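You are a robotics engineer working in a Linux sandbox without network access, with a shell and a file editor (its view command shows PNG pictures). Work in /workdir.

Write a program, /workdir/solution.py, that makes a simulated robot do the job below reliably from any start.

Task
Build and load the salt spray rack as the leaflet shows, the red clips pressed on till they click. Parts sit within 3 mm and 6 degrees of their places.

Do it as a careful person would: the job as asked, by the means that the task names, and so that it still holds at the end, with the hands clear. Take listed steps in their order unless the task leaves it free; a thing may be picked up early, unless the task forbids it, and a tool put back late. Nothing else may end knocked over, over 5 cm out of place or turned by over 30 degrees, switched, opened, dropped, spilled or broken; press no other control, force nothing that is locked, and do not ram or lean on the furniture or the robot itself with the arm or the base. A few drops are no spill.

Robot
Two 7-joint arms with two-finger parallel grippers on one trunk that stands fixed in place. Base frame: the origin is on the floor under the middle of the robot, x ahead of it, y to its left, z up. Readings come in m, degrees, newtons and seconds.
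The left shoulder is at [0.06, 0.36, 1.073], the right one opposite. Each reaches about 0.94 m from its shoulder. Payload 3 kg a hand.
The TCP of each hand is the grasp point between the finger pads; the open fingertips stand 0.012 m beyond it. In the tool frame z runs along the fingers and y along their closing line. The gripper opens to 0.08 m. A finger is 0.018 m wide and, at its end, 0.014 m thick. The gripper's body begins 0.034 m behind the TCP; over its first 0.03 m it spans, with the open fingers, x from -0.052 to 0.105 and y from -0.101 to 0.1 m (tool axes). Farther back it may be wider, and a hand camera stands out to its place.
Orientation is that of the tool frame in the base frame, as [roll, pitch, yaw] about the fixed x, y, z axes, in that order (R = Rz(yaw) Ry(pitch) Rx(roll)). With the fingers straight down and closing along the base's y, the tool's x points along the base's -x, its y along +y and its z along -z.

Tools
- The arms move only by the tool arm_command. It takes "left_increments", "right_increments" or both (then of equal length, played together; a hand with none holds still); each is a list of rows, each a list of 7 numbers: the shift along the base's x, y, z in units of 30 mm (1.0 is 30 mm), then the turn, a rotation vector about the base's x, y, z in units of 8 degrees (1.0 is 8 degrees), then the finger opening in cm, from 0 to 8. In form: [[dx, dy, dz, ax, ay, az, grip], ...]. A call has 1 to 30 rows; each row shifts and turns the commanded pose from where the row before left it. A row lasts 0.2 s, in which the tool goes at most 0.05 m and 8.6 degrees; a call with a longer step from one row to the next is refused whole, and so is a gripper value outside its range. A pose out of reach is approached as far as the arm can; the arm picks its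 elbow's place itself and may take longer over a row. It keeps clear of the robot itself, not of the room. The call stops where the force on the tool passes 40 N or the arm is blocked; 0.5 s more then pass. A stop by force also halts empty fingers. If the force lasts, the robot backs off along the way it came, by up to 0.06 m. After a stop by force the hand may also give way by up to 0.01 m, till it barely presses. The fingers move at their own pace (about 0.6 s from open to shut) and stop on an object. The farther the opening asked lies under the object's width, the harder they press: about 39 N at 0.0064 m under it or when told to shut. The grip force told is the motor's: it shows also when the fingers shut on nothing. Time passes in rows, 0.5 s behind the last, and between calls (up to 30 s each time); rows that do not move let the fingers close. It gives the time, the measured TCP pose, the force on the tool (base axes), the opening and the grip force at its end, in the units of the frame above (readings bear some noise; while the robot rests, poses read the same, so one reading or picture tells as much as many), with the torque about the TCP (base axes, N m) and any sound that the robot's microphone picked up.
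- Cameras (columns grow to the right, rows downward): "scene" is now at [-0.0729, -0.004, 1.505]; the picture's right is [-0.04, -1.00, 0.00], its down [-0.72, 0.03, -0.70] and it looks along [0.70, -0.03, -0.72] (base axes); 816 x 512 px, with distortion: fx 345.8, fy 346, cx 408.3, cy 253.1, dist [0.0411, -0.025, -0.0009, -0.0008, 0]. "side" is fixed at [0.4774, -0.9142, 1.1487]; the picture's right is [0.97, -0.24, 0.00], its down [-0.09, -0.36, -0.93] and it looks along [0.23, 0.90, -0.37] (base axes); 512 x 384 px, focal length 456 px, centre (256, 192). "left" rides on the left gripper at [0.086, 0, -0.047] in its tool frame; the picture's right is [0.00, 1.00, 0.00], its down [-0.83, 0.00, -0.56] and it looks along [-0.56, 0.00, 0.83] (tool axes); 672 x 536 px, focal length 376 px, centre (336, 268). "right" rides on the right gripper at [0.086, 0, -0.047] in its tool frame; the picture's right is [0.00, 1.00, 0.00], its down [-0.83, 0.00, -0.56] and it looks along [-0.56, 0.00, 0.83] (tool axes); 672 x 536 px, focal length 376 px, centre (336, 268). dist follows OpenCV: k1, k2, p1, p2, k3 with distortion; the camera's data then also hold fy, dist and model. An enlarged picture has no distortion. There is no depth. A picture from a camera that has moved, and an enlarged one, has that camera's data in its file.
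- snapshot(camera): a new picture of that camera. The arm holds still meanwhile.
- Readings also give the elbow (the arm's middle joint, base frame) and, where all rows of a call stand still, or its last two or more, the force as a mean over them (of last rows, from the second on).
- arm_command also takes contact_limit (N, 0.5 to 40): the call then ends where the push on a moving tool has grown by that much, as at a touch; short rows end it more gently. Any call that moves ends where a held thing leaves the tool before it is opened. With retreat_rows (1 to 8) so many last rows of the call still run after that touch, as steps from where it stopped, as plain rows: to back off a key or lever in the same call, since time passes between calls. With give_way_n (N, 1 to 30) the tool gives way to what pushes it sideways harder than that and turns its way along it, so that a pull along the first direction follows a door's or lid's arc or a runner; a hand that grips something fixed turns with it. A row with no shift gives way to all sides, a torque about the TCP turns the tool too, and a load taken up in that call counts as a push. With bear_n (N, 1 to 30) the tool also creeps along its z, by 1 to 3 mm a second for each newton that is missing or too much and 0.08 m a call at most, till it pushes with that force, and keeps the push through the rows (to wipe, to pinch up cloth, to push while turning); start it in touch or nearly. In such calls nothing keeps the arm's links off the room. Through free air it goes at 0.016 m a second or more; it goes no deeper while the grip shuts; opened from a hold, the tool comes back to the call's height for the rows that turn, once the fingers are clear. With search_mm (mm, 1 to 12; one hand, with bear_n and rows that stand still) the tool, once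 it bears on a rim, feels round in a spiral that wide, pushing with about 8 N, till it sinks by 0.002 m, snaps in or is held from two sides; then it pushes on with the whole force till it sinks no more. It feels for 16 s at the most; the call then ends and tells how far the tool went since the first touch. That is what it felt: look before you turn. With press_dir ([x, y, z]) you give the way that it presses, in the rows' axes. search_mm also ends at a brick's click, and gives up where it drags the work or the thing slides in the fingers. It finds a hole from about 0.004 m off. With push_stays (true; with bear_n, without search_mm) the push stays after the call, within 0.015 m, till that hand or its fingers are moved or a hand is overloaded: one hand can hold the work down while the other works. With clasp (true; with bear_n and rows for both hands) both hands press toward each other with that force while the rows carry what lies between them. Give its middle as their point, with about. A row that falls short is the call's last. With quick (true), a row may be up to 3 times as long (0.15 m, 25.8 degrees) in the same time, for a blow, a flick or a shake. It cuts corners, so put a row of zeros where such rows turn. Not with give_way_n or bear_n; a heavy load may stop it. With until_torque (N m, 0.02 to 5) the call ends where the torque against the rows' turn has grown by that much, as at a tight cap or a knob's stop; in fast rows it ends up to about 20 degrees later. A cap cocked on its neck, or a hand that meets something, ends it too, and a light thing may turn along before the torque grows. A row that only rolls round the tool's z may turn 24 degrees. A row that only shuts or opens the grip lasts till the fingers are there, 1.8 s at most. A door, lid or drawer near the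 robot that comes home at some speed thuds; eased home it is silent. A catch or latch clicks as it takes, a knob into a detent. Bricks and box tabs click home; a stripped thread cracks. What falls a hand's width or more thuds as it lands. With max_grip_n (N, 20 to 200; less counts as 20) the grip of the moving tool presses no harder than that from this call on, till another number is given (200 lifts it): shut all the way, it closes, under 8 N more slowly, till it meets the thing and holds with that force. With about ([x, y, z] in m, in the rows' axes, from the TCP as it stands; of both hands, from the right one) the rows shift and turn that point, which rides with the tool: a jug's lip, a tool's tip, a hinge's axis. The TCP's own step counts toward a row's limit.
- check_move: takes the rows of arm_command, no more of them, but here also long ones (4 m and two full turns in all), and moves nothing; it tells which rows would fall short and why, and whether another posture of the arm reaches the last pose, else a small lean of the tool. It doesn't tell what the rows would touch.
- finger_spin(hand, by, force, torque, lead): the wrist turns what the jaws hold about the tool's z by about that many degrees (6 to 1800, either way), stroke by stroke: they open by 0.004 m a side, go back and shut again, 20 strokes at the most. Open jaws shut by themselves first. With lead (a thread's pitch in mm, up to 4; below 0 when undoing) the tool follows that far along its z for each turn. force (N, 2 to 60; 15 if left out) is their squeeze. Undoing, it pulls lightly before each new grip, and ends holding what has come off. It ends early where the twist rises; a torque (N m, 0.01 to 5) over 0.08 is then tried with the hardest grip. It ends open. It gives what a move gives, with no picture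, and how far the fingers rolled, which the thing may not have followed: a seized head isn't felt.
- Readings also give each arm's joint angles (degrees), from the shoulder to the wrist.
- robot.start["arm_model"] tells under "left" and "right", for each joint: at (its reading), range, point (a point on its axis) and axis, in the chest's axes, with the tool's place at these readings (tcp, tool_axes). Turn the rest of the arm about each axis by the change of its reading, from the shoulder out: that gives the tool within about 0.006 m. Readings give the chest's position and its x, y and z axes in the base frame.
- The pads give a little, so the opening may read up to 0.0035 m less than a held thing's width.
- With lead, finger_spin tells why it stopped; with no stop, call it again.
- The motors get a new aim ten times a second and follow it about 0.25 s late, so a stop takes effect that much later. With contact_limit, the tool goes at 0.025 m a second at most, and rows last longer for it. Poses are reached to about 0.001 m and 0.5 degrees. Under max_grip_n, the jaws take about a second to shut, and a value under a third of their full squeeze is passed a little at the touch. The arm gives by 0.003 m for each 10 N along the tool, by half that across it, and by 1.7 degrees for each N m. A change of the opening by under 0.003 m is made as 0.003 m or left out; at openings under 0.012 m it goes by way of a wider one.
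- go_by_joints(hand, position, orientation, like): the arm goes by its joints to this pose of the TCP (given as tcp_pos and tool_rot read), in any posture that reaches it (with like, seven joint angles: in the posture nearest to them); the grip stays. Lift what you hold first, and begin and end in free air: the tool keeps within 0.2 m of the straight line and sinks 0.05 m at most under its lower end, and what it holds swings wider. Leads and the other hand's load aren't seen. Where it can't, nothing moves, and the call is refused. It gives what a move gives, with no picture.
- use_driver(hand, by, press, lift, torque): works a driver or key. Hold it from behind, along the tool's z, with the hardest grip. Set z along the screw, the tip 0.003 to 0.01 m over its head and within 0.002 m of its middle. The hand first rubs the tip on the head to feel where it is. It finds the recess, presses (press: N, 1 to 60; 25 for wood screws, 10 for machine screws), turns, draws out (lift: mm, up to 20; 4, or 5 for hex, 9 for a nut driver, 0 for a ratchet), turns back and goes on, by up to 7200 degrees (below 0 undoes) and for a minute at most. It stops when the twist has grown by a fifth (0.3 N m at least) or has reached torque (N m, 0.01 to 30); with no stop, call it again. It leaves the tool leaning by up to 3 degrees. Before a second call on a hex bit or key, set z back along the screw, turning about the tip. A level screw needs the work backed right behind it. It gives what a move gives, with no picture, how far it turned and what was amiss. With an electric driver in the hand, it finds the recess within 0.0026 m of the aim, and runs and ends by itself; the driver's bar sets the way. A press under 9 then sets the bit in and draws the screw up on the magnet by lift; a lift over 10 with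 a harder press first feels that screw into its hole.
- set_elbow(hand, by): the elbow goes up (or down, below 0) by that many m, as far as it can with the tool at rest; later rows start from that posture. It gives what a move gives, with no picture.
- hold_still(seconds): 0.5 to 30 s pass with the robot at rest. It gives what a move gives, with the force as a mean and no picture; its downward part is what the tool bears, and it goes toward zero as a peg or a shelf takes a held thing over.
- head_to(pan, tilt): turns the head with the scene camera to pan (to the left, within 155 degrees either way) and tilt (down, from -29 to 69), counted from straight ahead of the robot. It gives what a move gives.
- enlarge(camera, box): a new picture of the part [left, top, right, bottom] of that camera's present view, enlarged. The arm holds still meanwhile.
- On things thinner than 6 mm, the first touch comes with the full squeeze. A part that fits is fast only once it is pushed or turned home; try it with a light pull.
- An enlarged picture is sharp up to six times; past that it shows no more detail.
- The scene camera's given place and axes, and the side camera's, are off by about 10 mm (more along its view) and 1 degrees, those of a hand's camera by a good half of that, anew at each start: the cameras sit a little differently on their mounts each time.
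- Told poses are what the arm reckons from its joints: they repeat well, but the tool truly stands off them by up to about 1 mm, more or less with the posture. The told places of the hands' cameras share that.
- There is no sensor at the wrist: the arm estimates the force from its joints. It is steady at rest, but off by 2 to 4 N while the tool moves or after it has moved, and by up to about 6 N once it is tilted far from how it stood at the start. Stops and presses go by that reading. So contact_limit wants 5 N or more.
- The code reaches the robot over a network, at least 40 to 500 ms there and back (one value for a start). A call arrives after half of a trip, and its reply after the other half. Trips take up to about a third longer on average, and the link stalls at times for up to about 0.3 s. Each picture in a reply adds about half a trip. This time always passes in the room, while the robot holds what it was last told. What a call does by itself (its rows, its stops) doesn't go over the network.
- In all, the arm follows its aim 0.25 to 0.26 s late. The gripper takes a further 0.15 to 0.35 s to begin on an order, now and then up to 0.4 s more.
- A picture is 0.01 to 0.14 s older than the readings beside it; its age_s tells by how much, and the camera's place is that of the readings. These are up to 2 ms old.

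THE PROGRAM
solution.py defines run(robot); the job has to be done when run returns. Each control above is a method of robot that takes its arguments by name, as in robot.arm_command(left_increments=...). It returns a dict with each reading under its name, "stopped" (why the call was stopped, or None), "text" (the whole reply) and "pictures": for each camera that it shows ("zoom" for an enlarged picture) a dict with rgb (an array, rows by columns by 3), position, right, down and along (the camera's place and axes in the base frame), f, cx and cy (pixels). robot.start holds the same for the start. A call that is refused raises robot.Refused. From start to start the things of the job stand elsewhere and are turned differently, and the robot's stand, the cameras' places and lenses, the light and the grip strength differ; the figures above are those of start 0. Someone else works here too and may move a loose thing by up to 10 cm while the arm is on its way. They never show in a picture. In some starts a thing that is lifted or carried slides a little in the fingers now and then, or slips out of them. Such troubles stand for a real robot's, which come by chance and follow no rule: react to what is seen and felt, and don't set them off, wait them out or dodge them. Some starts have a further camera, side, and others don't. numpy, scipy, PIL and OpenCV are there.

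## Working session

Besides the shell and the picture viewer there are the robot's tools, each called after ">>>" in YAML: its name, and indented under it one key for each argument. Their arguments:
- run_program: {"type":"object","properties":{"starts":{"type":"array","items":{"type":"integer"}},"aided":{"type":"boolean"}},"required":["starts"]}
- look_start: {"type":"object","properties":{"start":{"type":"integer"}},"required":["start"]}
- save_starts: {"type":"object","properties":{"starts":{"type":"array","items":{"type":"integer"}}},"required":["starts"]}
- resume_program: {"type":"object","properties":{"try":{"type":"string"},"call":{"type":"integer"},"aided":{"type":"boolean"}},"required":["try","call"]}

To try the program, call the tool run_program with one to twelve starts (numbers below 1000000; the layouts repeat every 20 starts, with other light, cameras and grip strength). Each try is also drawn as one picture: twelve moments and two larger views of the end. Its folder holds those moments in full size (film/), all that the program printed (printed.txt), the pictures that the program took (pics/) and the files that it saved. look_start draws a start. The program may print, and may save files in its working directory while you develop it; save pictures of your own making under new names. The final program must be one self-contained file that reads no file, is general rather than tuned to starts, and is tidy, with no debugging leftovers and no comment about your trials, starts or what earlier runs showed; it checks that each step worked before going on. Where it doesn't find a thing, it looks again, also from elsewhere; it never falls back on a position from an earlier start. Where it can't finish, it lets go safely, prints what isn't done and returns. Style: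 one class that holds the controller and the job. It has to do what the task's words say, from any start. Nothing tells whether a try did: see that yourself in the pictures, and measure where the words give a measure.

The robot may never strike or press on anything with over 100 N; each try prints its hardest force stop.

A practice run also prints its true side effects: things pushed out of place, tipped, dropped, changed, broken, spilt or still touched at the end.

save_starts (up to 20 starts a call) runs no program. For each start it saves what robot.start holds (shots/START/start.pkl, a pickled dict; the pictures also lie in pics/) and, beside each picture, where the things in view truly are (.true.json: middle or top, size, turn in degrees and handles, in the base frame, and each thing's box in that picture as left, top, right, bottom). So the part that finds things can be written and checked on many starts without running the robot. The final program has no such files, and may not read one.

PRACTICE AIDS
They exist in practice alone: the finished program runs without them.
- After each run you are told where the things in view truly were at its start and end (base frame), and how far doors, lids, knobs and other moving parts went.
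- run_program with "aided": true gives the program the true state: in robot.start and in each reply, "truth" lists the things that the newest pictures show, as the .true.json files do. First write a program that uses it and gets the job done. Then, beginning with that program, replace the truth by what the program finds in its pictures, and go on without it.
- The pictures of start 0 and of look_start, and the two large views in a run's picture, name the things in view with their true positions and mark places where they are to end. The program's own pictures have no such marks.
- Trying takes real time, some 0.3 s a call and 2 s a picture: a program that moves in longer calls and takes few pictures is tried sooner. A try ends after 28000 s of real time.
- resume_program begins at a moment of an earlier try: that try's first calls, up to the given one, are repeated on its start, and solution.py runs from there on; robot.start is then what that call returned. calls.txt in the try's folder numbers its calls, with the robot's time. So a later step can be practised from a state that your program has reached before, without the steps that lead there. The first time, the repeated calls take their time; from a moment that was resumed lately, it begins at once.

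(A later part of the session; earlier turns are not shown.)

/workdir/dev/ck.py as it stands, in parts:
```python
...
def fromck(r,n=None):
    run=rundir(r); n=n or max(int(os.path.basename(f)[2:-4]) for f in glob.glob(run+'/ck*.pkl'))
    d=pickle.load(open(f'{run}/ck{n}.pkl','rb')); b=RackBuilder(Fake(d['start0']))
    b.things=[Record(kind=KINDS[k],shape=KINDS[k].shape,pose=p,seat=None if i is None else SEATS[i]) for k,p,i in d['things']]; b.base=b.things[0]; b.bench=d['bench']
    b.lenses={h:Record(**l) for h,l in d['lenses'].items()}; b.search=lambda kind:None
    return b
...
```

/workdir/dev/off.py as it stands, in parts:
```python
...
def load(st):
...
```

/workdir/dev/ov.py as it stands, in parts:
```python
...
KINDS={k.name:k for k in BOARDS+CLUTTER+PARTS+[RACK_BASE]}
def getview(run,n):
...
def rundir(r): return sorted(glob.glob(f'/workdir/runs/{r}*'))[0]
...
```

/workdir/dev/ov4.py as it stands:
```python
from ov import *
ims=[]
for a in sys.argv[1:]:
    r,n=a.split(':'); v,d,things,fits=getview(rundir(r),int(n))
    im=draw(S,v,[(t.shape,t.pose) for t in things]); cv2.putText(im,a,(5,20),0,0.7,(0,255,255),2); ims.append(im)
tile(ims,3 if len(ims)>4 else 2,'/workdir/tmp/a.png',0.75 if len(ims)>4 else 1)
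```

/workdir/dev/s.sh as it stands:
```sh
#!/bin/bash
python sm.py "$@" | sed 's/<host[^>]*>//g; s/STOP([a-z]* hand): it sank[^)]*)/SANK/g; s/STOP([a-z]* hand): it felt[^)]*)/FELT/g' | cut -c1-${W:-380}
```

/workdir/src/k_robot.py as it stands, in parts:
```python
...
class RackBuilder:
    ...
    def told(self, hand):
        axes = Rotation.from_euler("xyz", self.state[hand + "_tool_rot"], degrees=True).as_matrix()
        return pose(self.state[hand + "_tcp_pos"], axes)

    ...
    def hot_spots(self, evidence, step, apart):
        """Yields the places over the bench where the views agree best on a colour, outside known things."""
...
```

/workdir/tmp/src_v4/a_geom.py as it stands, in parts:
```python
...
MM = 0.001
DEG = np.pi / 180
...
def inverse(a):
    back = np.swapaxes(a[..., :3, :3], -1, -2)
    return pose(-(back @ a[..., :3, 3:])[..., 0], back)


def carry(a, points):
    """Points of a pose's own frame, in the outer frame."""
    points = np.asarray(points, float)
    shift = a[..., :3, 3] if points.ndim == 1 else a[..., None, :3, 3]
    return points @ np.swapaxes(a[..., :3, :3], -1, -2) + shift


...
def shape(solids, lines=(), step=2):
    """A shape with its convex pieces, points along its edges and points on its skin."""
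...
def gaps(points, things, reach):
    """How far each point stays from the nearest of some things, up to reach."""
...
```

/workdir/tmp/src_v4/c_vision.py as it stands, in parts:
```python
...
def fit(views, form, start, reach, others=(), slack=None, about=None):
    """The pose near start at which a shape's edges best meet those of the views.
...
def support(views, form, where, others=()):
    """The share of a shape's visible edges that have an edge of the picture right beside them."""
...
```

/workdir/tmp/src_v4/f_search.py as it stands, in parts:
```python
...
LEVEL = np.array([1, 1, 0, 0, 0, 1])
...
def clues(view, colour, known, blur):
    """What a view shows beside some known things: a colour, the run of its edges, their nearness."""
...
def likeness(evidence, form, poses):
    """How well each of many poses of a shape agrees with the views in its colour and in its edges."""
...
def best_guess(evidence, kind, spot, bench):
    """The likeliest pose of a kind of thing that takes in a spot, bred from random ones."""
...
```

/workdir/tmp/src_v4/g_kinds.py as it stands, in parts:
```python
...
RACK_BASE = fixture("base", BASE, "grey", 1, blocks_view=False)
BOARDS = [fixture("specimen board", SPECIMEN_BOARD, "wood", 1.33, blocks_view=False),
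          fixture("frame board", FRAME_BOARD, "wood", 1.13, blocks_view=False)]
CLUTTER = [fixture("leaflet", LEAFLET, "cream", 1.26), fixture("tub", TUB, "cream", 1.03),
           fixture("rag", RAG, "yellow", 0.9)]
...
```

>>> run_program:
  starts: [85,86,88,89,94]

```text
start 85: the program ran to its end; ended at 834 s after 354 calls; force stops 0; side effects: none; picture: runs/022_start85/film.png
truly, at the start (base frame, m): rack cheek middle [0.623, 0.34, 0.785], turned -88.0 degrees; hanger bar middle [0.736, 0.259, 0.764], turned -88.0 degrees; rack cheek middle [0.625, 0.275, 0.785], turned -88.0 degrees; hanger bar middle [0.825, 0.248, 0.759], turned 74.0 degrees; zinc sample bolt middle [0.859, -0.341, 0.766], turned -55.0 degrees; zinc sample bolt middle [0.69, -0.344, 0.774], turned -173.0 degrees; passivated sample bolt middle [0.586, -0.124, 0.766], turned -176.0 degrees; passivated sample bolt middle [0.665, -0.19, 0.774], turned -90.0 degrees; oxide sample bolt middle [0.709, -0.212, 0.774], turned -29.0 degrees; oxide sample bolt middle [0.894, -0.208, 0.766], turned -98.0 degrees; fog collector middle [0.729, -0.121, 0.77], turned 21.0 degrees; fog funnel middle [0.593, -0.414, 0.771], turned -54.0 degrees; reference panel middle [0.735, -0.328, 0.783], turned -90.0 degrees; locking clip middle [0.689, 0.413, 0.748], turned 108.0 degrees; locking clip middle [0.55, 0.01, 0.748], turned -21.0 degrees; frame board middle [0.691, 0.258, 0.751], turned -88.0 degrees
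truly, at the end (base frame, m): rack cheek middle [0.768, -0.085, 0.791], turned 90.0 degrees; hanger bar middle [0.794, 0.0, 0.822], turned -90.0 degrees; rack cheek middle [0.769, 0.085, 0.791], turned -90.0 degrees; hanger bar middle [0.742, -0.001, 0.822], turned 90.0 degrees; zinc sample bolt middle [0.743, 0.048, 0.81], turned -90.0 degrees; zinc sample bolt middle [0.794, 0.05, 0.81], turned 90.0 degrees; passivated sample bolt middle [0.743, -0.002, 0.81], turned 150.0 degrees; passivated sample bolt middle [0.794, 0.0, 0.81], turned 150.0 degrees; oxide sample bolt middle [0.794, -0.05, 0.81], turned -30.0 degrees; oxide sample bolt middle [0.743, -0.052, 0.81], turned 30.0 degrees; fog collector middle [0.68, 0.07, 0.784], turned 169.0 degrees; fog funnel middle [0.68, 0.07, 0.811], turned -172.0 degrees; reference panel middle [0.686, -0.055, 0.79], turned -90.0 degrees; locking clip middle [0.769, 0.085, 0.83], turned 90.0 degrees; locking clip middle [0.768, -0.085, 0.83], turned 90.0 degrees
survey done, missing []
SETBACK #79 the cheek did not go in
SETBACK #89 the bar is not where it was
SETBACK #101 the bar did not come up
SETBACK #113 the bar did not come up
SETBACK #309 the collector did not come up
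seated 15 of 15, calls 354, sim 834 s, real 1133 s

start 86: the program ran to its end; ended at 1268 s after 479 calls; force stops 0; side effects: none; picture: runs/022_start86/film.png
truly, at the start (base frame, m): rack cheek middle [0.695, 0.35, 0.785], turned -90.0 degrees; hanger bar middle [0.805, 0.265, 0.764], turned -90.0 degrees; rack cheek middle [0.695, 0.285, 0.785], turned -90.0 degrees; hanger bar middle [0.905, 0.219, 0.753], turned -53.0 degrees; zinc sample bolt middle [0.679, -0.382, 0.766], turned -117.0 degrees; zinc sample bolt middle [0.69, -0.313, 0.774], turned -29.0 degrees; passivated sample bolt middle [0.64, -0.161, 0.774], turned -132.0 degrees; passivated sample bolt middle [0.788, -0.203, 0.774], turned 10.0 degrees; oxide sample bolt middle [0.707, -0.229, 0.774], turned 41.0 degrees; oxide sample bolt middle [0.628, -0.402, 0.766], turned 164.0 degrees; fog collector middle [0.757, -0.159, 0.778], turned 100.0 degrees; fog funnel middle [0.845, -0.322, 0.779], turned -177.0 degrees; reference panel middle [0.785, -0.328, 0.783], turned -90.0 degrees; locking clip middle [0.741, 0.423, 0.748], turned 68.0 degrees; locking clip middle [0.692, 0.132, 0.75], turned -91.0 degrees; specimen board middle [0.75, -0.26, 0.756], turned -90.0 degrees
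truly, at the end (base frame, m): rack cheek middle [0.817, -0.085, 0.791], turned -90.0 degrees; hanger bar middle [0.843, -0.001, 0.822], turned -90.0 degrees; rack cheek middle [0.817, 0.085, 0.791], turned -90.0 degrees; hanger bar middle [0.791, -0.001, 0.822], turned -90.0 degrees; zinc sample bolt middle [0.843, 0.05, 0.81], turned 30.0 degrees; zinc sample bolt middle [0.792, 0.049, 0.81], turned 30.0 degrees; passivated sample bolt middle [0.844, 0.0, 0.81], turned 30.0 degrees; passivated sample bolt middle [0.791, -0.001, 0.81], turned 31.0 degrees; oxide sample bolt middle [0.843, -0.051, 0.81], turned 90.0 degrees; oxide sample bolt middle [0.791, -0.052, 0.81], turned 90.0 degrees; fog collector middle [0.73, 0.07, 0.784], turned 75.0 degrees; fog funnel middle [0.73, 0.07, 0.811], turned -144.0 degrees; reference panel middle [0.768, -0.045, 0.755], turned -85.0 degrees; locking clip middle [0.817, -0.085, 0.83], turned 90.0 degrees; locking clip middle [0.817, 0.085, 0.83], turned -90.0 degrees
survey done, missing []
SETBACK #110 the hand was stopped on its way
SETBACK #179 the clip did not go in
SETBACK #187 the clip did not go in
SETBACK #195 the clip did not go in
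SETBACK #199 the clip slid in the fingers
SETBACK #208 the clip is not where it was
SETBACK #388 the panel slid in the fingers
SETBACK #470 the panel is not where it was
STUCK no panel can be found and taken
seated 14 of 15, calls 479, sim 1268 s, real 1800 s

start 88: the program ran to its end; ended at 713 s after 313 calls; force stops 0; side effects: none; picture: runs/022_start88/film.png
truly, at the start (base frame, m): rack cheek middle [0.608, 0.349, 0.785], turned -83.0 degrees; hanger bar middle [0.729, 0.326, 0.764], turned -86.0 degrees; rack cheek middle [0.617, 0.285, 0.785], turned -83.0 degrees; hanger bar middle [0.879, 0.223, 0.746], turned 91.0 degrees; zinc sample bolt middle [0.551, -0.315, 0.766], turned 163.0 degrees; zinc sample bolt middle [0.636, -0.343, 0.774], turned -53.0 degrees; passivated sample bolt middle [0.55, -0.181, 0.766], turned 3.0 degrees; passivated sample bolt middle [0.656, -0.142, 0.753], turned 173.0 degrees; oxide sample bolt middle [0.681, -0.239, 0.774], turned 5.0 degrees; oxide sample bolt middle [0.79, -0.335, 0.774], turned -116.0 degrees; fog collector middle [0.738, -0.152, 0.778], turned 124.0 degrees; fog funnel middle [0.786, -0.23, 0.779], turned 9.0 degrees; reference panel middle [0.735, -0.328, 0.783], turned -90.0 degrees; locking clip middle [0.529, 0.249, 0.75], turned -160.0 degrees; locking clip middle [0.574, -0.007, 0.748], turned -84.0 degrees; frame board middle [0.684, 0.273, 0.751], turned -83.0 degrees
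truly, at the end (base frame, m): rack cheek middle [0.768, 0.085, 0.791], turned -90.0 degrees; hanger bar middle [0.794, 0.0, 0.822], turned -90.0 degrees; rack cheek middle [0.768, -0.085, 0.791], turned 90.0 degrees; hanger bar middle [0.742, -0.001, 0.822], turned 90.0 degrees; zinc sample bolt middle [0.795, 0.05, 0.81], turned 150.0 degrees; zinc sample bolt middle [0.742, 0.049, 0.81], turned -150.0 degrees; passivated sample bolt middle [0.795, 0.0, 0.81], turned -150.0 degrees; passivated sample bolt middle [0.742, 0.0, 0.81], turned 146.0 degrees; oxide sample bolt middle [0.742, -0.051, 0.81], turned -90.0 degrees; oxide sample bolt middle [0.794, -0.05, 0.81], turned 150.0 degrees; fog collector middle [0.681, 0.07, 0.784], turned -77.0 degrees; fog funnel middle [0.681, 0.07, 0.81], turned 14.0 degrees; reference panel middle [0.686, -0.055, 0.79], turned 90.0 degrees; locking clip middle [0.768, 0.085, 0.83], turned 90.0 degrees; locking clip middle [0.768, -0.085, 0.83], turned 90.0 degrees
survey done, missing []
seated 15 of 15, calls 313, sim 713 s, real 1060 s

start 89: the program ran to its end; ended at 818 s after 305 calls; force stops 1, the hardest at 40 N; side effects: none; picture: runs/022_start89/film.png
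truly, at the start (base frame, m): rack cheek middle [0.661, 0.305, 0.785], turned -84.0 degrees; hanger bar middle [0.779, 0.232, 0.764], turned -84.0 degrees; rack cheek middle [0.667, 0.24, 0.785], turned -84.0 degrees; hanger bar middle [0.881, 0.242, 0.757], turned 126.0 degrees; zinc sample bolt middle [0.587, -0.292, 0.766], turned -45.0 degrees; zinc sample bolt middle [0.74, -0.369, 0.774], turned 161.0 degrees; passivated sample bolt middle [0.633, -0.178, 0.766], turned 40.0 degrees; passivated sample bolt middle [0.736, -0.254, 0.774], turned -117.0 degrees; oxide sample bolt middle [0.769, -0.304, 0.774], turned 160.0 degrees; oxide sample bolt middle [0.831, -0.37, 0.774], turned -162.0 degrees; fog collector middle [0.785, -0.24, 0.778], turned -90.0 degrees; fog funnel middle [0.946, -0.275, 0.771], turned -79.0 degrees; reference panel middle [0.785, -0.378, 0.783], turned -90.0 degrees; locking clip middle [0.78, 0.366, 0.748], turned 71.0 degrees; locking clip middle [0.631, -0.032, 0.748], turned 160.0 degrees; frame board middle [0.734, 0.227, 0.751], turned -84.0 degrees
truly, at the end (base frame, m): rack cheek middle [0.818, 0.035, 0.791], turned 90.0 degrees; hanger bar middle [0.792, -0.051, 0.822], turned -90.0 degrees; rack cheek middle [0.818, -0.135, 0.791], turned -90.0 degrees; hanger bar middle [0.843, -0.049, 0.822], turned 90.0 degrees; zinc sample bolt middle [0.843, 0.002, 0.81], turned -31.0 degrees; zinc sample bolt middle [0.791, -0.002, 0.81], turned -151.0 degrees; passivated sample bolt middle [0.844, -0.048, 0.81], turned -150.0 degrees; passivated sample bolt middle [0.792, -0.052, 0.81], turned -90.0 degrees; oxide sample bolt middle [0.843, -0.099, 0.81], turned -150.0 degrees; oxide sample bolt middle [0.792, -0.102,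 0.81], turned -30.0 degrees; fog collector middle [0.73, 0.02, 0.784], turned -22.0 degrees; fog funnel middle [0.73, 0.019, 0.811], turned -60.0 degrees; reference panel middle [0.736, -0.105, 0.79], turned -90.0 degrees; locking clip middle [0.818, -0.135, 0.83], turned -90.0 degrees; locking clip middle [0.818, 0.035, 0.83], turned 90.0 degrees
survey done, missing []
SETBACK #71 the bar is not where it was
SETBACK #113 the hand was stopped on its way
seated 15 of 15, calls 305, sim 817 s, real 1119 s

start 94: the program ran to its end; ended at 1033 s after 398 calls; force stops 0; side effects: ws tub was pushed out of place; picture: runs/022_start94/film.png
truly, at the start (base frame, m): rack cheek middle [0.677, 0.426, 0.785], turned -85.0 degrees; hanger bar middle [0.794, 0.351, 0.764], turned -85.0 degrees; rack cheek middle [0.683, 0.362, 0.785], turned -85.0 degrees; hanger bar middle [0.935, 0.327, 0.746], turned 75.0 degrees; zinc sample bolt middle [0.815, -0.273, 0.774], turned 66.0 degrees; zinc sample bolt middle [0.685, -0.311, 0.774], turned -16.0 degrees; passivated sample bolt middle [0.672, -0.149, 0.774], turned -8.0 degrees; passivated sample bolt middle [0.715, -0.14, 0.774], turned -90.0 degrees; oxide sample bolt middle [0.732, -0.244, 0.774], turned 93.0 degrees; oxide sample bolt middle [0.593, -0.081, 0.766], turned -93.0 degrees; fog collector middle [0.761, -0.114, 0.778], turned 2.0 degrees; fog funnel middle [0.893, -0.252, 0.757], turned 176.0 degrees; reference panel middle [0.785, -0.278, 0.783], turned -90.0 degrees; locking clip middle [0.608, 0.275, 0.752], turned -175.0 degrees; locking clip middle [0.635, 0.177, 0.748], turned 91.0 degrees; specimen board middle [0.75, -0.21, 0.756], turned -90.0 degrees
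truly, at the end (base frame, m): rack cheek middle [0.818, 0.135, 0.791], turned -90.0 degrees; hanger bar middle [0.844, 0.051, 0.822], turned 90.0 degrees; rack cheek middle [0.817, -0.035, 0.791], turned 90.0 degrees; hanger bar middle [0.791, 0.049, 0.822], turned 90.0 degrees; zinc sample bolt middle [0.845, 0.101, 0.81], turned 89.0 degrees; zinc sample bolt middle [0.792, 0.099, 0.81], turned -29.0 degrees; passivated sample bolt middle [0.792, 0.05, 0.81], turned 30.0 degrees; passivated sample bolt middle [0.844, 0.051, 0.81], turned -91.0 degrees; oxide sample bolt middle [0.844, 0.0, 0.81], turned 151.0 degrees; oxide sample bolt middle [0.791, -0.001, 0.81], turned 150.0 degrees; fog collector middle [0.73, 0.12, 0.784], turned -16.0 degrees; fog funnel middle [0.73, 0.12, 0.81], turned 164.0 degrees; reference panel middle [0.735, -0.005, 0.79], turned -90.0 degrees; locking clip middle [0.818, 0.135, 0.83], turned 90.0 degrees; locking clip middle [0.817, -0.035, 0.83], turned -90.0 degrees
survey done, missing []
SETBACK #76 the bar slid in the fingers
SETBACK #208 the zinc bolt did not come up
seated 15 of 15, calls 398, sim 1033 s, real 1582 s
```

```bash
cd /workdir/dev; W=420 ./s.sh 022_start94;  W=420 ./s.sh 022_start86; W=420 ./s.sh 022_start89; W=420 ./s.sh 022_start85
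```

```text
== 022_start94
 survey done, missing []
#54 l cheek c0.2 l10 (0.677,0.426) <confirm 0.92 2.3mm 1deg> | seat l12
#67 l bar c6.2 l30 (0.799,0.304) | seat l29 <held 0.92 1.9mm 2deg> SETBACK #76 the bar slid in the fingers | seat l32
#84 DRAG l bar cost 34 [0.926 0.297 0.769] [  2. 121.   0.] l40
#89 DRAG l bar cost 123 [0.938 0.452 0.769] [-60.   6.   0.] l41 <confirm 0.62 0.5mm 2deg>
#100 l bar c16.0 l12 g8 (0.885,0.481) <held 0.93 0.7mm 9deg> | seat l9 
#203 r zinc bolt c4.1 l30 (0.683,-0.313) LEFT@[0.6834, -0.3114, 0.8309] SETBACK #208 the zinc bolt did not come up
#209 r zinc bolt c4.3 l30 (0.684,-0.315) <confirm 0.89 2.0mm 3deg> | seat l31
#228 l yellow bolt c2.1 l5 (0.672,-0.15) <confirm 0.91 1.1mm 4deg> | seat l5 <base 0.78 1.7mm 0deg> short 39.2 short 39.1 SANK short -1.7
#272 l zinc bolt c2.6 l15 (0.654,0.05) | seat l15 short 39.7 short 39.5 SANK short -1.5
#289 r panel c0.3 l20 (0.784,-0.279) | seat l3 <base 0.83 1.9mm 0deg>
#317 DRAG r funnel cost 21 [ 0.904 -0.242  0.813] [ 21. -59.   0.] l41
#322 DRAG r funnel cost 16 [ 0.908 -0.241  0.811] [  15. -125.    0.] l30
#333 DRAG r funnel cost 15 [ 0.891 -0.23   0.809] [   8. -137.    0.] l37
#345 DRAG r funnel cost 14 [ 0.909 -0.241  0.813] [  20. -111.    0.] l36
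#374 r funnel c2.1 l27 (0.773,-0.399) <confirm 0.83 2.5mm 0deg> | seat l39
#388 <base 0.73 1.7mm 0deg> <sits yellow bolt 0.62 0.1mm 1deg> <sits black bolt 0.64 1.1mm 2deg> <sits black bolt 0.62 1.0mm 3deg> <sits zinc bolt 0.64 1.3mm 3deg> <sits zinc bolt 0.63 1.1mm 1deg> seated 15 of 15, calls 398, sim 1033 s, real 1582 s
== 022_start86
 survey done, missing []
#78 l bar c4.1 l17 g4 (0.879,0.255) <held 0.88 1.6mm 5deg> | seat l20 <held 0.85 2.0mm 1deg>  short 15.0 short 15.0 short 14.9 short 15.0 short 13.6 short 13.2 short 14.3 short 14.1 short 2.7
#103 l clip c23.0 l30 (0.717,0.438) | park l60 (0.668,0.412) LEFT@[0.7116, 0.4344, 0.8436] SETBACK #110 the hand was stopped on its way
#140 l clip c4.6 l45 g4 (0.695,0.476) | seat l45 short 2.9 snap(Fz 2.0)
#166 l clip c4.3 l50 (0.703,0.411) <confirm 0.87 1.1mm 4deg> <held 0.57 0.3mm 2deg> | seat l41 <held 0.58 0.3mm 1deg> short 11.9 short 12.1 short 12.0 SETBACK #179 the clip did not go in | seat l41 <held 0.62 0.1mm 0deg> short 12.1 short 12.2 short 12.0 SETBACK #187 the clip did not go in | seat l41 <held 0.64 0.1mm 0deg> short 11.7 short 11.7 short 11.6 SETBACK #195 the clip did not go in | park l49 (0.762,0.43) <he
#206 l clip c8.5 l5 (0.718,0.441) <confirm 0.57 0.2mm 3deg> SETBACK #208 the clip is not where it was
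#229 r zinc bolt c6.8 l35 (0.68,-0.382) | seat l36 <base 0.78 1.6mm 0deg>
#312 r panel c0.4 l21 (0.784,-0.329) | seat l1 <sits panel 0.87 2.8mm 1deg>
#326 r panel c0.0 l2 (0.744,-0.056) <held 0.82 1.6mm 4deg> | seat l5 short 2.8 <sits panel 0.88 3.2mm 1deg>
#340 r panel c0.0 l1 (0.744,-0.056) | seat l4 short 2.8 <sits panel 0.86 2.8mm 1deg>
#353 r panel c0.0 l2 (0.744,-0.056) | seat l4 short 2.8 <sits panel 0.84 2.8mm 1deg>
#367 r panel c0.0 l2 (0.744,-0.056) <held 0.83 1.8mm 4deg> | seat l5 short 2.6 <sits panel 0.85 2.8mm 1deg>
#380 r panel c0.0 l2 (0.744,-0.056) <held 0.67 8.5mm 4deg> | seat l3 <held 0.73 4.3mm 7deg> SETBACK #388 the panel slid in the fingers | seat l4 <sits panel 0.85 2.9mm 1deg>
#396 l panel c6.6 l38 (0.742,-0.056) | seat l40 short 19.0 short 18.8 SANK short 1.2 <sits panel 0.58 0.2mm 0deg>
#413 r collector c0.2 l10 (0.757,-0.16) | seat l11 <base 0.74 1.6mm 0deg>
#441 <base 0.79 2.0mm 0deg> <sits panel 0.25 2.6mm 4deg> <sits black bolt 0.82 1.2mm 5deg>
#466 l panel c3.7 l35 (0.703,0.249) <confirm 0.10 1.7mm 3deg> SETBACK #470 the panel is not where it was
#471 STUCK no panel can be found and taken seated 14 of 15, calls 479, sim 1268 s, real 1800 s
== 022_start89
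 survey done, missing []
#51 l cheek c0.7 l20 (0.662,0.305) | seat l21 <base 0.82 2.0mm 0deg>
#69 l bar c2.7 l14 (0.868,0.261) <confirm 0.09 0.5mm 1deg> SETBACK #71 the bar is not where it was
#91 l bar c41.9 l30 g-4 (0.903,0.239) <held 0.92 0.9mm 3deg> | seat l30  
#105 l clip c21.5 l40 (0.617,-0.058) | park l51 (0.661,0.078) STOP(left hand): the force on the tool passed its limit at 40 N (the readin) SETBACK #113 the hand was stopped on its way
#133 l clip c4.2 l50 (0.702,0.361) | seat l40 short 2.8 snap(Fz 2.6)
#147 l clip c26.8 l30 (0.756,0.379) <confirm 0.85 2.7mm 1deg> | park l61 (0.642,0.083)
#158 r clip c4.5 l50 (0.632,0.074) <confirm 0.85 2.3mm 1deg> | seat l42 <base 0.85 1.9mm 0deg> snap(Fz 1.8)
#175 l zinc bolt c4.1 l30 (0.586,-0.292) | seat l30 <base 0.80 1.7mm 0deg>
#190 r yellow bolt c2.7 l20 (0.634,-0.178) | seat l20 <held 0.89 2.4mm 3deg> <base 0.78 2.4mm 0deg>
#271 r collector c0.0 l0 (0.785,-0.242) | seat l1 <sits collector 0.90 2.3mm 1deg>
#284 r funnel c4.0 l40 (0.944,-0.277) | seat l40 
#297 seated 15 of 15, calls 305, sim 817 s, real 1119 s
== 022_start85
 survey done, missing []
#65 l cheek c0.0 l1 (0.625,0.276) | seat l1 short 14.3 short 13.8 SETBACK #79 the cheek did not go in | seat l1 short 0.8
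#87 l bar c1.1 l13 (0.825,0.248) <confirm 0.05 1.6mm 1deg> SETBACK #89 the bar is not where it was
#90 l bar c1.3 l20 (0.736,0.259) LEFT@[0.7363, 0.2607, 0.8238] SETBACK #101 the bar did not come up
#102 l bar c2.3 l20 (0.74,0.232) LEFT@[0.7393, 0.2326, 0.8237] SETBACK #113 the bar did not come up
#133 DRAG l bar cost 7 [0.915 0.276 0.77 ] [-57.  -4.   0.] l27
#138 l bar c5.9 l11 g4 (0.859,0.242) <held 0.94 0.2mm 4deg> | seat l11 
#168 l clip c3.8 l50 (0.674,0.455) | seat l40 short 3.7 snap(Fz 6.2)
#196 l clip c3.9 l55 (0.66,0.455) | seat l36 short 3.4 snap(Fz 3.9)
#210 r zinc bolt c4.5 l20 (0.69,-0.345) | seat l20 <base 0.91 2.7mm 0deg>
#265 r yellow bolt c2.0 l0 (0.585,-0.124) <confirm 0.93 0.9mm 22deg> | seat l1
#304 r collector c0.2 l10 (0.695,-0.42) LEFT@[0.6947, -0.4197, 0.84] SETBACK #309 the collector did not come up
#331 r funnel c0.0 l0 (0.592,-0.414) | seat l0 <base 0.84 2.3mm 0deg> 
#345 seated 15 of 15, calls 354, sim 834 s, real 1133 s
```

View /workdir/runs/022_start94/film.png

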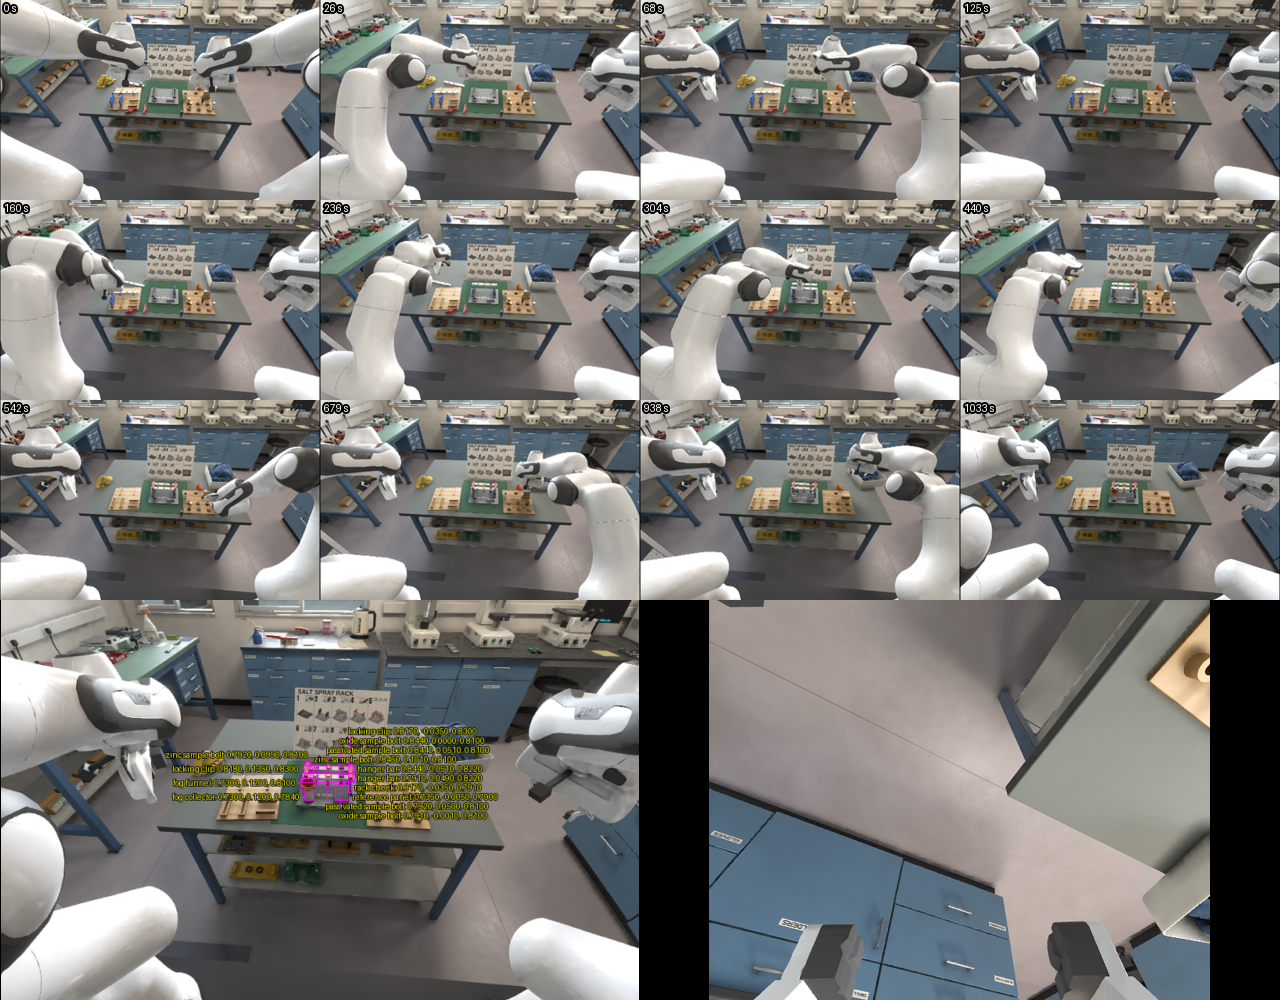

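```bash
cd /workdir/dev; sed -n '/CHECKPOINT 317/,/CHECKPOINT 374/p' ../runs/022_start94/log.txt | cut -c1-190 | sed 's/ op [0-9.]* gf [0-9.]*//' | grep -v "look" | head -70; OMP_NUM_THREADS=1 python ov4.py 022_start94:318 022_start94:323 022_start94:329 022_start94:334 022_start94:340 022_start94:352
```

```text
CHECKPOINT 317
DRAG r funnel cost 21 [ 0.904 -0.242  0.813] [ 21. -59.   0.] l41
  #318 803s arm_c r n=27  pos [0.9043, -0.2406, 0.8528] F [-0.9, -0.7, 0.3] j [-26, 77, 51, 66, -42, 22, -127] |   
   confirm funnel share 0.83 moved [-0.8  1.3  0.2] [-0.4  0.1 -0.1]
  #320 807s arm_c r n=16 {'contact_limit': 6} pos [0.9037, -0.2409, 0.8105] F [0.1, -1.1, 2.6] j [-24, 81, 50, 62, -42, 21, -129] |   
  #321 811s arm_c r n=14 {'bear_n': 8, 'press_dir': [0, 0, -1]} pos [0.9251, -0.2994, 0.7801] F [-0.3, 0.0, 1.4] j [-23, 90, 54, 48, -38, 27, -142] |   
  #322 812s arm_c r n=5  pos [0.9253, -0.3002, 0.8202] F [0.6, -0.7, -0.5] j [-26, 84, 54, 54, -38, 27, -139] |   
CHECKPOINT 322
  #323 816s arm_c r n=17  pos [0.9029, -0.2496, 0.9363] F [0.8, 0.0, 0.1] j [-5, 63, 33, 52, -59, 58, -152] |   
  #325 820s arm_c r n=17  pos [0.8904, -0.3873, 0.9304] F [0.2, 0.1, 1.1] j [-25, 62, 40, 59, -35, 54, -105] |   
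  #327 826s arm_c r n=22  pos [0.8417, -0.3105, 0.9334] F [0.7, -0.2, 0.4] j [-9, 54, 22, 58, -19, 68, 12] |   
   recheck specimen board share 0.71 moved [-0.   0.9 -0.2] [-0.1  0.  -0.2]
DRAG r funnel cost 16 [ 0.908 -0.241  0.811] [  15. -125.    0.] l30
  #329 837s arm_c r n=20  pos [0.9089, -0.24, 0.8519] F [0.2, -1.5, 1.3] j [-16, 73, 42, 56, -30, 37, -77] |   
   confirm funnel share 0.85 moved [-0.5  1.2  0.3] [-0.3  0.3 -1.4]
  #331 841s arm_c r n=16 {'contact_limit': 6} pos [0.9088, -0.2399, 0.8092] F [-0.2, 0.0, 3.8] j [-15, 79, 41, 52, -30, 35, -79] |   
  #332 846s arm_c r n=24 {'bear_n': 8, 'press_dir': [0, 0, -1]} pos [0.9225, -0.3638, 0.773] F [0.8, 0.7, 1.9] j [-16, 91, 44, 29, -24, 45, -96] |   
  #333 848s arm_c r n=5  pos [0.9234, -0.3632, 0.8134] F [0.6, -0.4, -0.1] j [-20, 83, 44, 42, -26, 43, -92] |   
CHECKPOINT 333
  #334 853s arm_c r n=23  pos [0.8419, -0.3617, 0.9336] F [1.1, -0.5, 1.6] j [-10, 53, 18, 59, -15, 68, 20] |   
  #336 858s arm_c r n=22  pos [0.8728, -0.446, 0.9295] F [-0.4, 0.5, 0.9] j [-29, 57, 36, 66, -33, 49, -94] |   
  #338 863s arm_c r n=22  pos [0.8962, -0.2823, 0.9204] F [-0.9, -0.3, 0.6] j [-8, 60, 31, 59, -65, 56, -168] |   
   recheck specimen board share 0.74 moved [ 0.1  0.  -0.2] [ 0.  -0.   0.2]
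DRAG r funnel cost 15 [ 0.891 -0.23   0.809] [   8. -137.    0.] l37
  #340 876s arm_c r n=30  pos [0.8938, -0.2448, 0.8733] F [0.6, -1.3, 0.1] j [-13, 63, 31, 65, -23, 33, -7] |   
  #341 880s arm_c r n=15  pos [0.891, -0.2283, 0.8499] F [0.3, -1.7, 0.2] j [-13, 66, 32, 65, 3, 31, 49] |   
   confirm funnel share 0.88 moved [-0.3  0.9  0.2] [-0.6  0.2  0.2]
  #343 884s arm_c r n=16 {'contact_limit': 6} pos [0.8915, -0.228, 0.8082] F [-0.7, -1.2, 5.2] j [-12, 72, 32, 61, 3, 30, 47] |   
  #344 889s arm_c r n=26 {'bear_n': 8, 'press_dir': [0, 0, -1]} pos [0.9008, -0.3629, 0.7667] F [-0.7, 4.4, 6.7] j [-19, 80, 31, 48, 4, 39, 37] |   
  #345 891s arm_c r n=5  pos [0.9003, -0.3641, 0.8041] F [-0.3, -2.3, -0.9] j [-21, 75, 32, 54, 5, 39, 37] |   
CHECKPOINT 345
  #346 895s arm_c r n=15  pos [0.8417, -0.3571, 0.9324] F [0.3, -0.2, 2.0] j [-10, 53, 17, 60, -15, 67, 34] |   
  #348 901s arm_c r n=26  pos [0.8877, -0.4672, 0.9305] F [-0.4, -0.2, 0.8] j [-30, 64, 41, 55, -32, 56, -116] |   
  #350 905s arm_c r n=17  pos [0.8924, -0.3294, 0.9372] F [0.6, -0.4, 0.7] j [-17, 57, 36, 65, -61, 51, -155] |   
   recheck specimen board share 0.76 moved [ 0.1 -0.3 -0.1] [-0.   0.1  0.1]
DRAG r funnel cost 14 [ 0.909 -0.241  0.813] [  20. -111.    0.] l36
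  #352 913s arm_c r n=16  pos [0.9093, -0.2405, 0.8535] F [0.2, 0.1, 0.1] j [-8, 66, 26, 62, -63, 30, -70] |   
   confirm funnel share 0.83 moved [-0.4  0.5  0.1] [-0.9  0.1 -1.7]
  #354 917s arm_c r n=16 {'contact_limit': 6} pos [0.9098, -0.2404, 0.8112] F [-0.6, -0.4, 3.7] j [-6, 71, 24, 58, -64, 28, -69] |   
  #355 922s arm_c r n=22 {'bear_n': 8, 'press_dir': [0, 0, -1]} pos [0.9286, -0.3488, 0.7606] F [1.7, 4.6, 8.3] j [-12, 83, 26, 45, -58, 26, -85] |   
  #356 924s arm_c r n=5  pos [0.9283, -0.3505, 0.796] F [-0.5, 0.8, -0.5] j [-14, 76, 26, 52, -59, 25, -83] |   
CHECKPOINT 356
  #357 928s arm_c r n=18  pos [0.9026, -0.3049, 0.9381] F [0.6, -0.1, 0.6] j [-13, 60, 34, 60, -60, 52, -157] |   
  #359 932s arm_c r n=16  pos [0.8962, -0.3999, 0.9428] F [0.8, 0.7, 0.0] j [-20, 60, 35, 56, -43, 56, -106] |   
  #361 938s arm_c r n=26  pos [0.8522, -0.3339, 0.9338] F [0.0, 0.4, 1.8] j [-8, 58, 19, 52, -18, 71, 34] |   
   recheck specimen board share 0.71 moved [-0.   0.1  0. ] [-0.  0. -0.]
TAKE right funnel cost 18.8 lean 33 give 0 lift 1.9 open 68 at [ 0.904 -0.237  0.77 ]
  #363 946s arm_c r n=20  pos [0.9036, -0.2362, 0.8313] F [0.4, -1.2, 0.1] j [-6, 70, 22, 54, 9, 38, 104] |   
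   confirm funnel share 0.88 moved [-0.6  0.8  0.2] [ 0.5 -0.  -0.6]
  #365 950s arm_c r n=16 {'contact_limit': 7} pos [0.904, -0.2357, 0.7706] F [0.0, -0.7, 0.7] j [-4, 80, 22, 44, 10, 38, 103] |   
  #366 952s arm_c r n=1 {'max_grip_n': 20} pos [0.904, -0.2357, 0.7707] F [0.0, -0.9, 0.5] j [-4, 80, 22, 44, 10, 38, 103] |   
  #367 954s arm_c r n=10  pos [0.9039, -0.2361, 0.8204] F [0.3, -1.0, -1.2] j [-6, 72, 22, 52, 10, 38, 104] |   
   held funnel share 0.78 moved [-0.3  0.1  0.1] [ 0.1  0.3 -0.4]
PUT  park cost 13.1 lean 33 give 0 lift 0.0 open 64 at [ 0.773 -0.391  0.772]
  #369 963s arm_c r n=30  pos [0.7937, -0.3631, 0.8428] F [1.2, 1.1, 0.7] j [-10, 51, 20, 79, -46, 59, -26] |   
  #370 966s arm_c r n=12  pos [0.7721, -0.39, 0.7905] F [0.4, 0.5, 0.5] j [-9, 56, 19, 79, -56, 63, -54] |   
   held funnel share 0.75 moved [-0.6 -0.  -0.1] [-0.3  0.2  0.9]
  #372 969s arm_c r n=9 {'contact_limit': 6} pos [0.773, -0.3898, 0.7717] F [0.2, 0.3, 2.8] j [-8, 58, 18, 77, -56, 63, -53] |   
  #373 970s arm_c r n=1  pos [0.773, -0.3897, 0.7706] F [0.7, 0.0, 1.1] j [-8, 58, 18, 77, -56, 63, -53] |   
  #374 972s arm_c r n=6  pos [0.7732, -0.3903, 0.827] F [0.5, 0.7, 0.2] j [-9, 52, 19, 80, -54, 66, -55] |   
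CHECKPOINT 374
```

View /workdir/tmp/a.png

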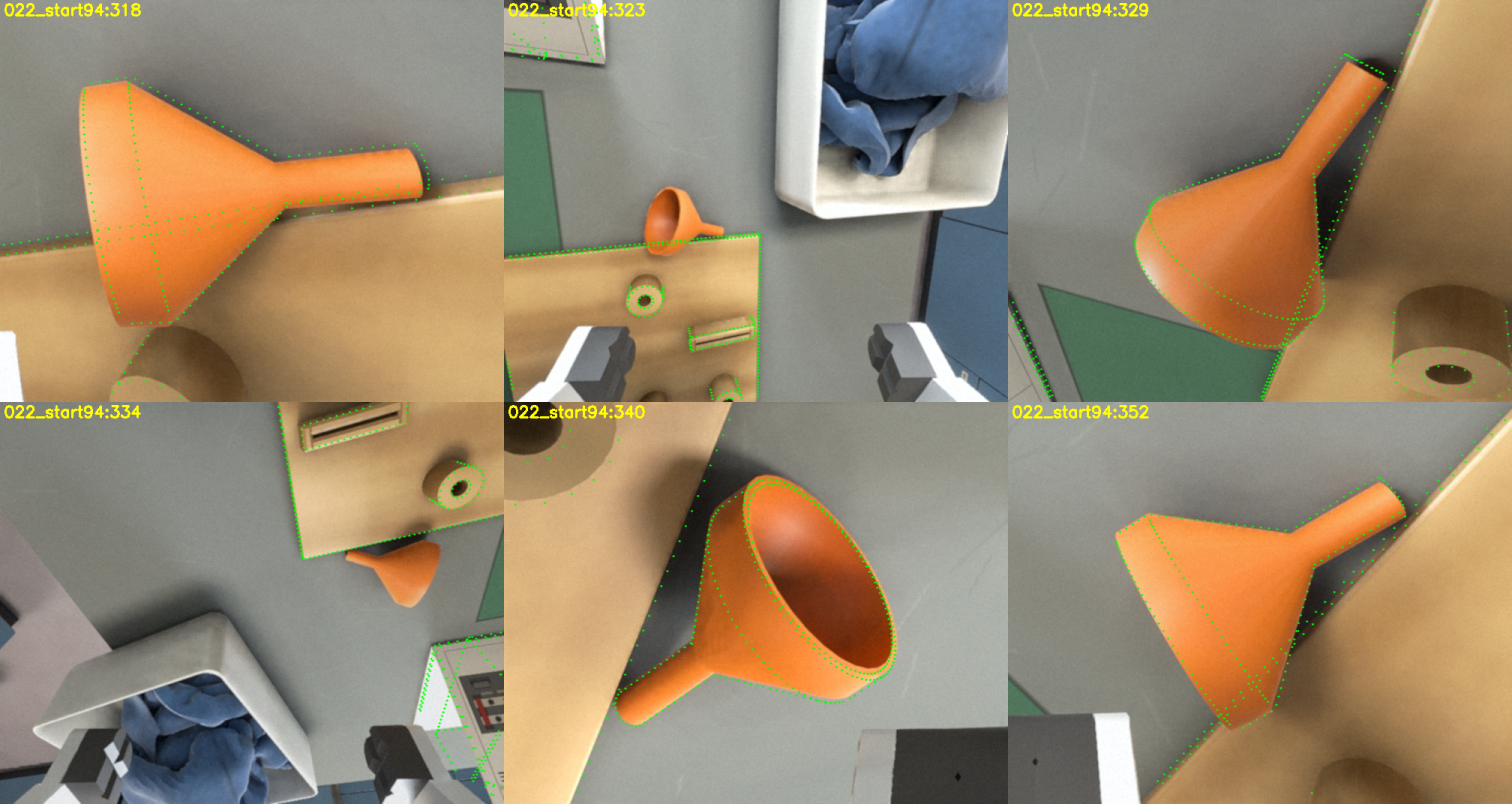

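```bash
cd /workdir/dev; cat > t28.py <<'EOF'
from ck import *
for run in sorted(glob.glob('/workdir/runs/0[12][6-9]_*')+glob.glob('/workdir/runs/02[1-9]_*')):
    cks=sorted(int(os.path.basename(f)[2:-4]) for f in glob.glob(run+'/ck*.pkl'))
    d=pickle.load(open(f'{run}/ck{cks[0]}.pkl','rb')); base=d['things'][0][1]
    s=os.path.basename(run)+' L%d'%(int(run.split('start')[1])%20)
    for name in('leaflet','tub','rag'):
        p=[p for k,p,i in d['things'] if k==name]
        s+=' | %s '%name+(' '.join('(%d,%d) %d'%(*np.round(q[:2,3]*1000),np.arctan2(q[1,0],q[0,0])/DEG) for q in p) or 'NONE')
    print(s,' base (%d,%d)'%tuple(np.round(base[:2,3]*1000)))
EOF
OMP_NUM_THREADS=1 python t28.py | sort -k2,2V; grep -h "survey done" ../runs/022*/log.txt; grep -n "def missing" -A2 ../src/k_robot.py
```

```text
017_start20 L0 | leaflet (943,-69) 16 | tub (1014,-546) -2 | rag (881,493) 155  base (740,-51)
018_start41 L1 | leaflet (998,-57) 0 | tub (1066,-596) -1 | rag (947,444) 141  base (790,-100)
019_start61 L1 | leaflet (1000,-57) 0 | tub (1066,-602) 0 | rag (945,444) 138  base (791,-100)
017_start22 L2 | leaflet (1006,-4) 3 | tub (1062,-541) 0 | rag (946,487) 144  base (790,-50)
018_start43 L3 | leaflet (982,-15) -5 | tub (1012,-500) 0 | rag (907,552) 16  base (740,-1)
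016_start24 L4 | leaflet (974,-137) 10 | tub (1015,-587) -1 | rag (939,437) -91  base (740,-100)
021_start65 L5 | leaflet (952,-36) -1 | tub (1012,-496) 0 | rag (898,543) 173  base (741,0)
022_start85 L5 | leaflet (952,-38) -1 | tub (1014,-500) 1 | rag (899,542) 152  base (740,0)
021_start66 L6 | leaflet (1006,22) -2 | tub (1062,-497) 0 | rag (948,539) -115  base (790,0)
022_start86 L6 | leaflet (1007,21) -2 | tub (1066,-498) -2 | rag (946,537) 146  base (790,-1)
016_start27 L7 | leaflet (995,-15) 0 | tub (1010,-501) 0 | rag (887,546) 157  base (740,0)
022_start88 L8 | leaflet (957,-19) -10 | tub (1015,-495) -2 | rag (928,535) -94  base (740,1)
022_start89 L9 | leaflet (1043,-57) 7 | tub (1060,-543) 0 | rag (949,488) -117  base (790,-51)
016_start30 L10 | leaflet (973,95) -10 | tub (1017,-437) 3 | rag (888,595) 162  base (741,51)
017_start31 L11 | leaflet (1011,98) 1 | tub (1067,-391) 0 | rag (979,634) -98  base (791,101)
017_start32 L12 | leaflet (958,-3) 4 | tub (1015,-488) 3 | rag (928,541) -93  base (740,-1)
019_start73 L13 | leaflet (976,-100) 2 | tub (1013,-550) 0 | rag (881,494) 161  base (741,-50)
018_start54 L14 | leaflet (1039,20) -2 | tub (1066,-436) 1 | rag (937,593) 130  base (790,51)
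019_start74 L14 | leaflet (1039,19) -1 | tub (1063,-442) 2 | rag (933,591) 155  base (790,50)
022_start94 L14 | leaflet (1039,22) -1 | tub (1143,-7) 88 | rag (935,621) 1  base (790,49)
016_start35 L15 | leaflet (953,-45) 6 | tub (1016,-492) 2 | rag (885,572) -8  base (741,0)
018_start56 L16 | leaflet (1012,-124) 15 | tub (1062,-548) 0 | rag (947,492) 148  base (790,-49)
019_start76 L16 | leaflet (1011,-125) 15 | tub (1063,-546) 1 | rag (947,495) 140  base (790,-50)
021_start77 L17 | leaflet (1003,154) -6 | tub (1065,-394) 2 | rag (985,641) -102  base (790,100)
018_start58 L18 | leaflet (1044,-92) 1 | tub (1072,-587) 0 | rag (947,446) 142  base (791,-101)
019_start78 L18 | leaflet (1045,-94) 1 | tub (1063,-597) 0 | rag (949,444) 141  base (791,-100)
021_start79 L19 | leaflet (968,18) 8 | tub (1017,-446) -2 | rag (888,596) 155  base (740,51)
survey done, missing []
survey done, missing []
survey done, missing []
survey done, missing []
survey done, missing []
389:    def missing(self, kind):
390-        return kind.count - len(self.of_kind(kind))
391-
```

```bash
cd /workdir/dev; cat > t29.py <<'EOF'
"""t29.py kind RUN...: fixture search replay with all scores"""
from ck import *
name=sys.argv[1]
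for r in sys.argv[2:]:
    run=rundir(r); first=min(int(os.path.basename(f)[2:-4]) for f in glob.glob(run+'/ck*.pkl')); b=fromck(r,first)
    ns=sorted(int(os.path.basename(f)[1:-4]) for f in glob.glob(run+'/v*.pkl')); ns=[n for n in ns if n<=first][:16]
    views=[getview(run,n) for n in ns]
    for v,d,_,_ in views: v.lens=b.lenses[d['hand']]; v.camera=v.told@v.lens.pose
    views=[v[0] for v in views]; kind=KINDS[name]; order=[k.name for k in [RACK_BASE]+BOARDS+CLUTTER]
    b.things=[t for t in b.things if t.kind.name in order[:order.index(name)]]
    evidence=[clues(v,kind.colour,[t for t in b.things if t.kind.blocks_view],4) for v in views]
    out=[]
    for spot in islice(b.hot_spots(evidence,0.012,0.1),9):
        where=best_guess(evidence,kind,spot,b.bench); where=fit(views,kind.shape,where,8*MM,slack=LEVEL*0.03+1e-4)[0]
        ov=(gaps(carry(where,kind.shape.skin),b.things,0.01)<5*MM).mean(); c,e=likeness(evidence,kind.shape,where[None])
        p=carry(inverse(b.base.pose),where[:3,3])*1000
        out.append('(%d,%d) %.2f+%.2f ov%.2f sup%.2f'%(p[0],p[1],c[0],e[0],ov,support(views,kind.shape,where,b.things)))
    print(r,' | '.join(out))
EOF
OMP_NUM_THREADS=1 python t29.py tub 022_start94 022_start94 022_start89 & OMP_NUM_THREADS=1 python t29.py tub 022_start85 022_start86 022_start88; wait; OMP_NUM_THREADS=1 python ov4.py 022_start94:21 022_start94:23 022_start94:29 022_start94:31 022_start94:33 022_start94:35
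```

```text
022_start94 (276,-496) 0.20+0.62 ov0.00 sup0.32 | (275,-496) 0.20+0.62 ov0.00 sup0.32 | (-41,-37) 0.05+0.26 ov0.09 sup0.07 | (353,-30) 0.00+1.04 ov0.12 sup0.30 | (247,715) 0.15+0.28 ov0.00 sup0.27 | (274,-496) 0.20+0.63 ov0.00 sup0.32 | (-50,295) 0.07+0.30 ov0.06 sup0.12 | (218,-503) 0.14+0.42 ov0.00 sup0.15 | (-49,295) 0.07+0.29 ov0.05 sup0.12
022_start94 (273,-497) 0.18+0.64 ov0.00 sup0.38 | (276,-496) 0.20+0.62 ov0.00 sup0.31 | (-47,-253) 0.12+0.17 ov0.06 sup0.10 | (353,-23) 0.00+0.99 ov0.12 sup0.31 | (247,715) 0.15+0.28 ov0.00 sup0.28 | (274,-496) 0.20+0.63 ov0.00 sup0.33 | (-50,295) 0.07+0.30 ov0.06 sup0.12 | (211,-501) 0.18+0.28 ov0.00 sup0.10 | (-50,295) 0.07+0.30 ov0.06 sup0.13
022_start89 (270,-488) 0.53+0.80 ov0.00 sup0.37 | (142,-279) 0.22+0.21 ov0.06 sup0.15 | (270,-488) 0.54+0.80 ov0.00 sup0.38 | (270,-491) 0.54+0.80 ov0.00 sup0.48 | (271,-487) 0.54+0.80 ov0.00 sup0.35 | (238,345) 0.25+0.26 ov0.00 sup0.10 | (123,305) 0.17+0.21 ov0.06 sup0.12 | (262,641) 0.30+0.37 ov0.00 sup0.22 | (-66,750) 0.61+0.22 ov0.00 sup0.23
022_start85 (277,-489) 0.58+0.66 ov0.00 sup0.42 | (278,-489) 0.58+0.66 ov0.00 sup0.42 | (277,-489) 0.57+0.66 ov0.00 sup0.42 | (278,-489) 0.59+0.66 ov0.00 sup0.40 | (-44,-20) 0.09+0.27 ov0.09 sup0.11 | (275,697) 0.35+0.40 ov0.00 sup0.16 | (124,-37) 0.24+0.14 ov0.12 sup0.12 | (319,-77) 0.03+0.29 ov0.13 sup0.20 | (-60,253) 0.14+0.24 ov0.07 sup0.14
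022_start86 (275,-497) 0.43+0.69 ov0.00 sup0.39 | (169,-289) 0.19+0.28 ov0.05 sup0.13 | (275,-497) 0.43+0.69 ov0.00 sup0.39 | (8,749) 0.46+0.42 ov0.00 sup0.38 | (275,-497) 0.42+0.69 ov0.00 sup0.39 | (8,749) 0.46+0.42 ov0.00 sup0.38 | (201,288) 0.16+0.27 ov0.05 sup0.12 | (270,-488) 0.39+0.69 ov0.00 sup0.37 | (-17,221) 0.12+0.33 ov0.08 sup0.13
022_start88 (-16,230) 0.21+0.28 ov0.08 sup0.12 | (260,79) 0.27+0.27 ov0.08 sup0.14 | (274,-495) 0.55+0.63 ov0.00 sup0.37 | (278,232) 0.29+0.23 ov0.03 sup0.20 | (136,341) 0.26+0.19 ov0.04 sup0.06 | (274,-495) 0.55+0.63 ov0.00 sup0.37 | (155,-277) 0.26+0.32 ov0.07 sup0.12 | (273,-496) 0.55+0.63 ov0.00 sup0.38 | (274,-495) 0.55+0.63 ov0.00 sup0.37
```

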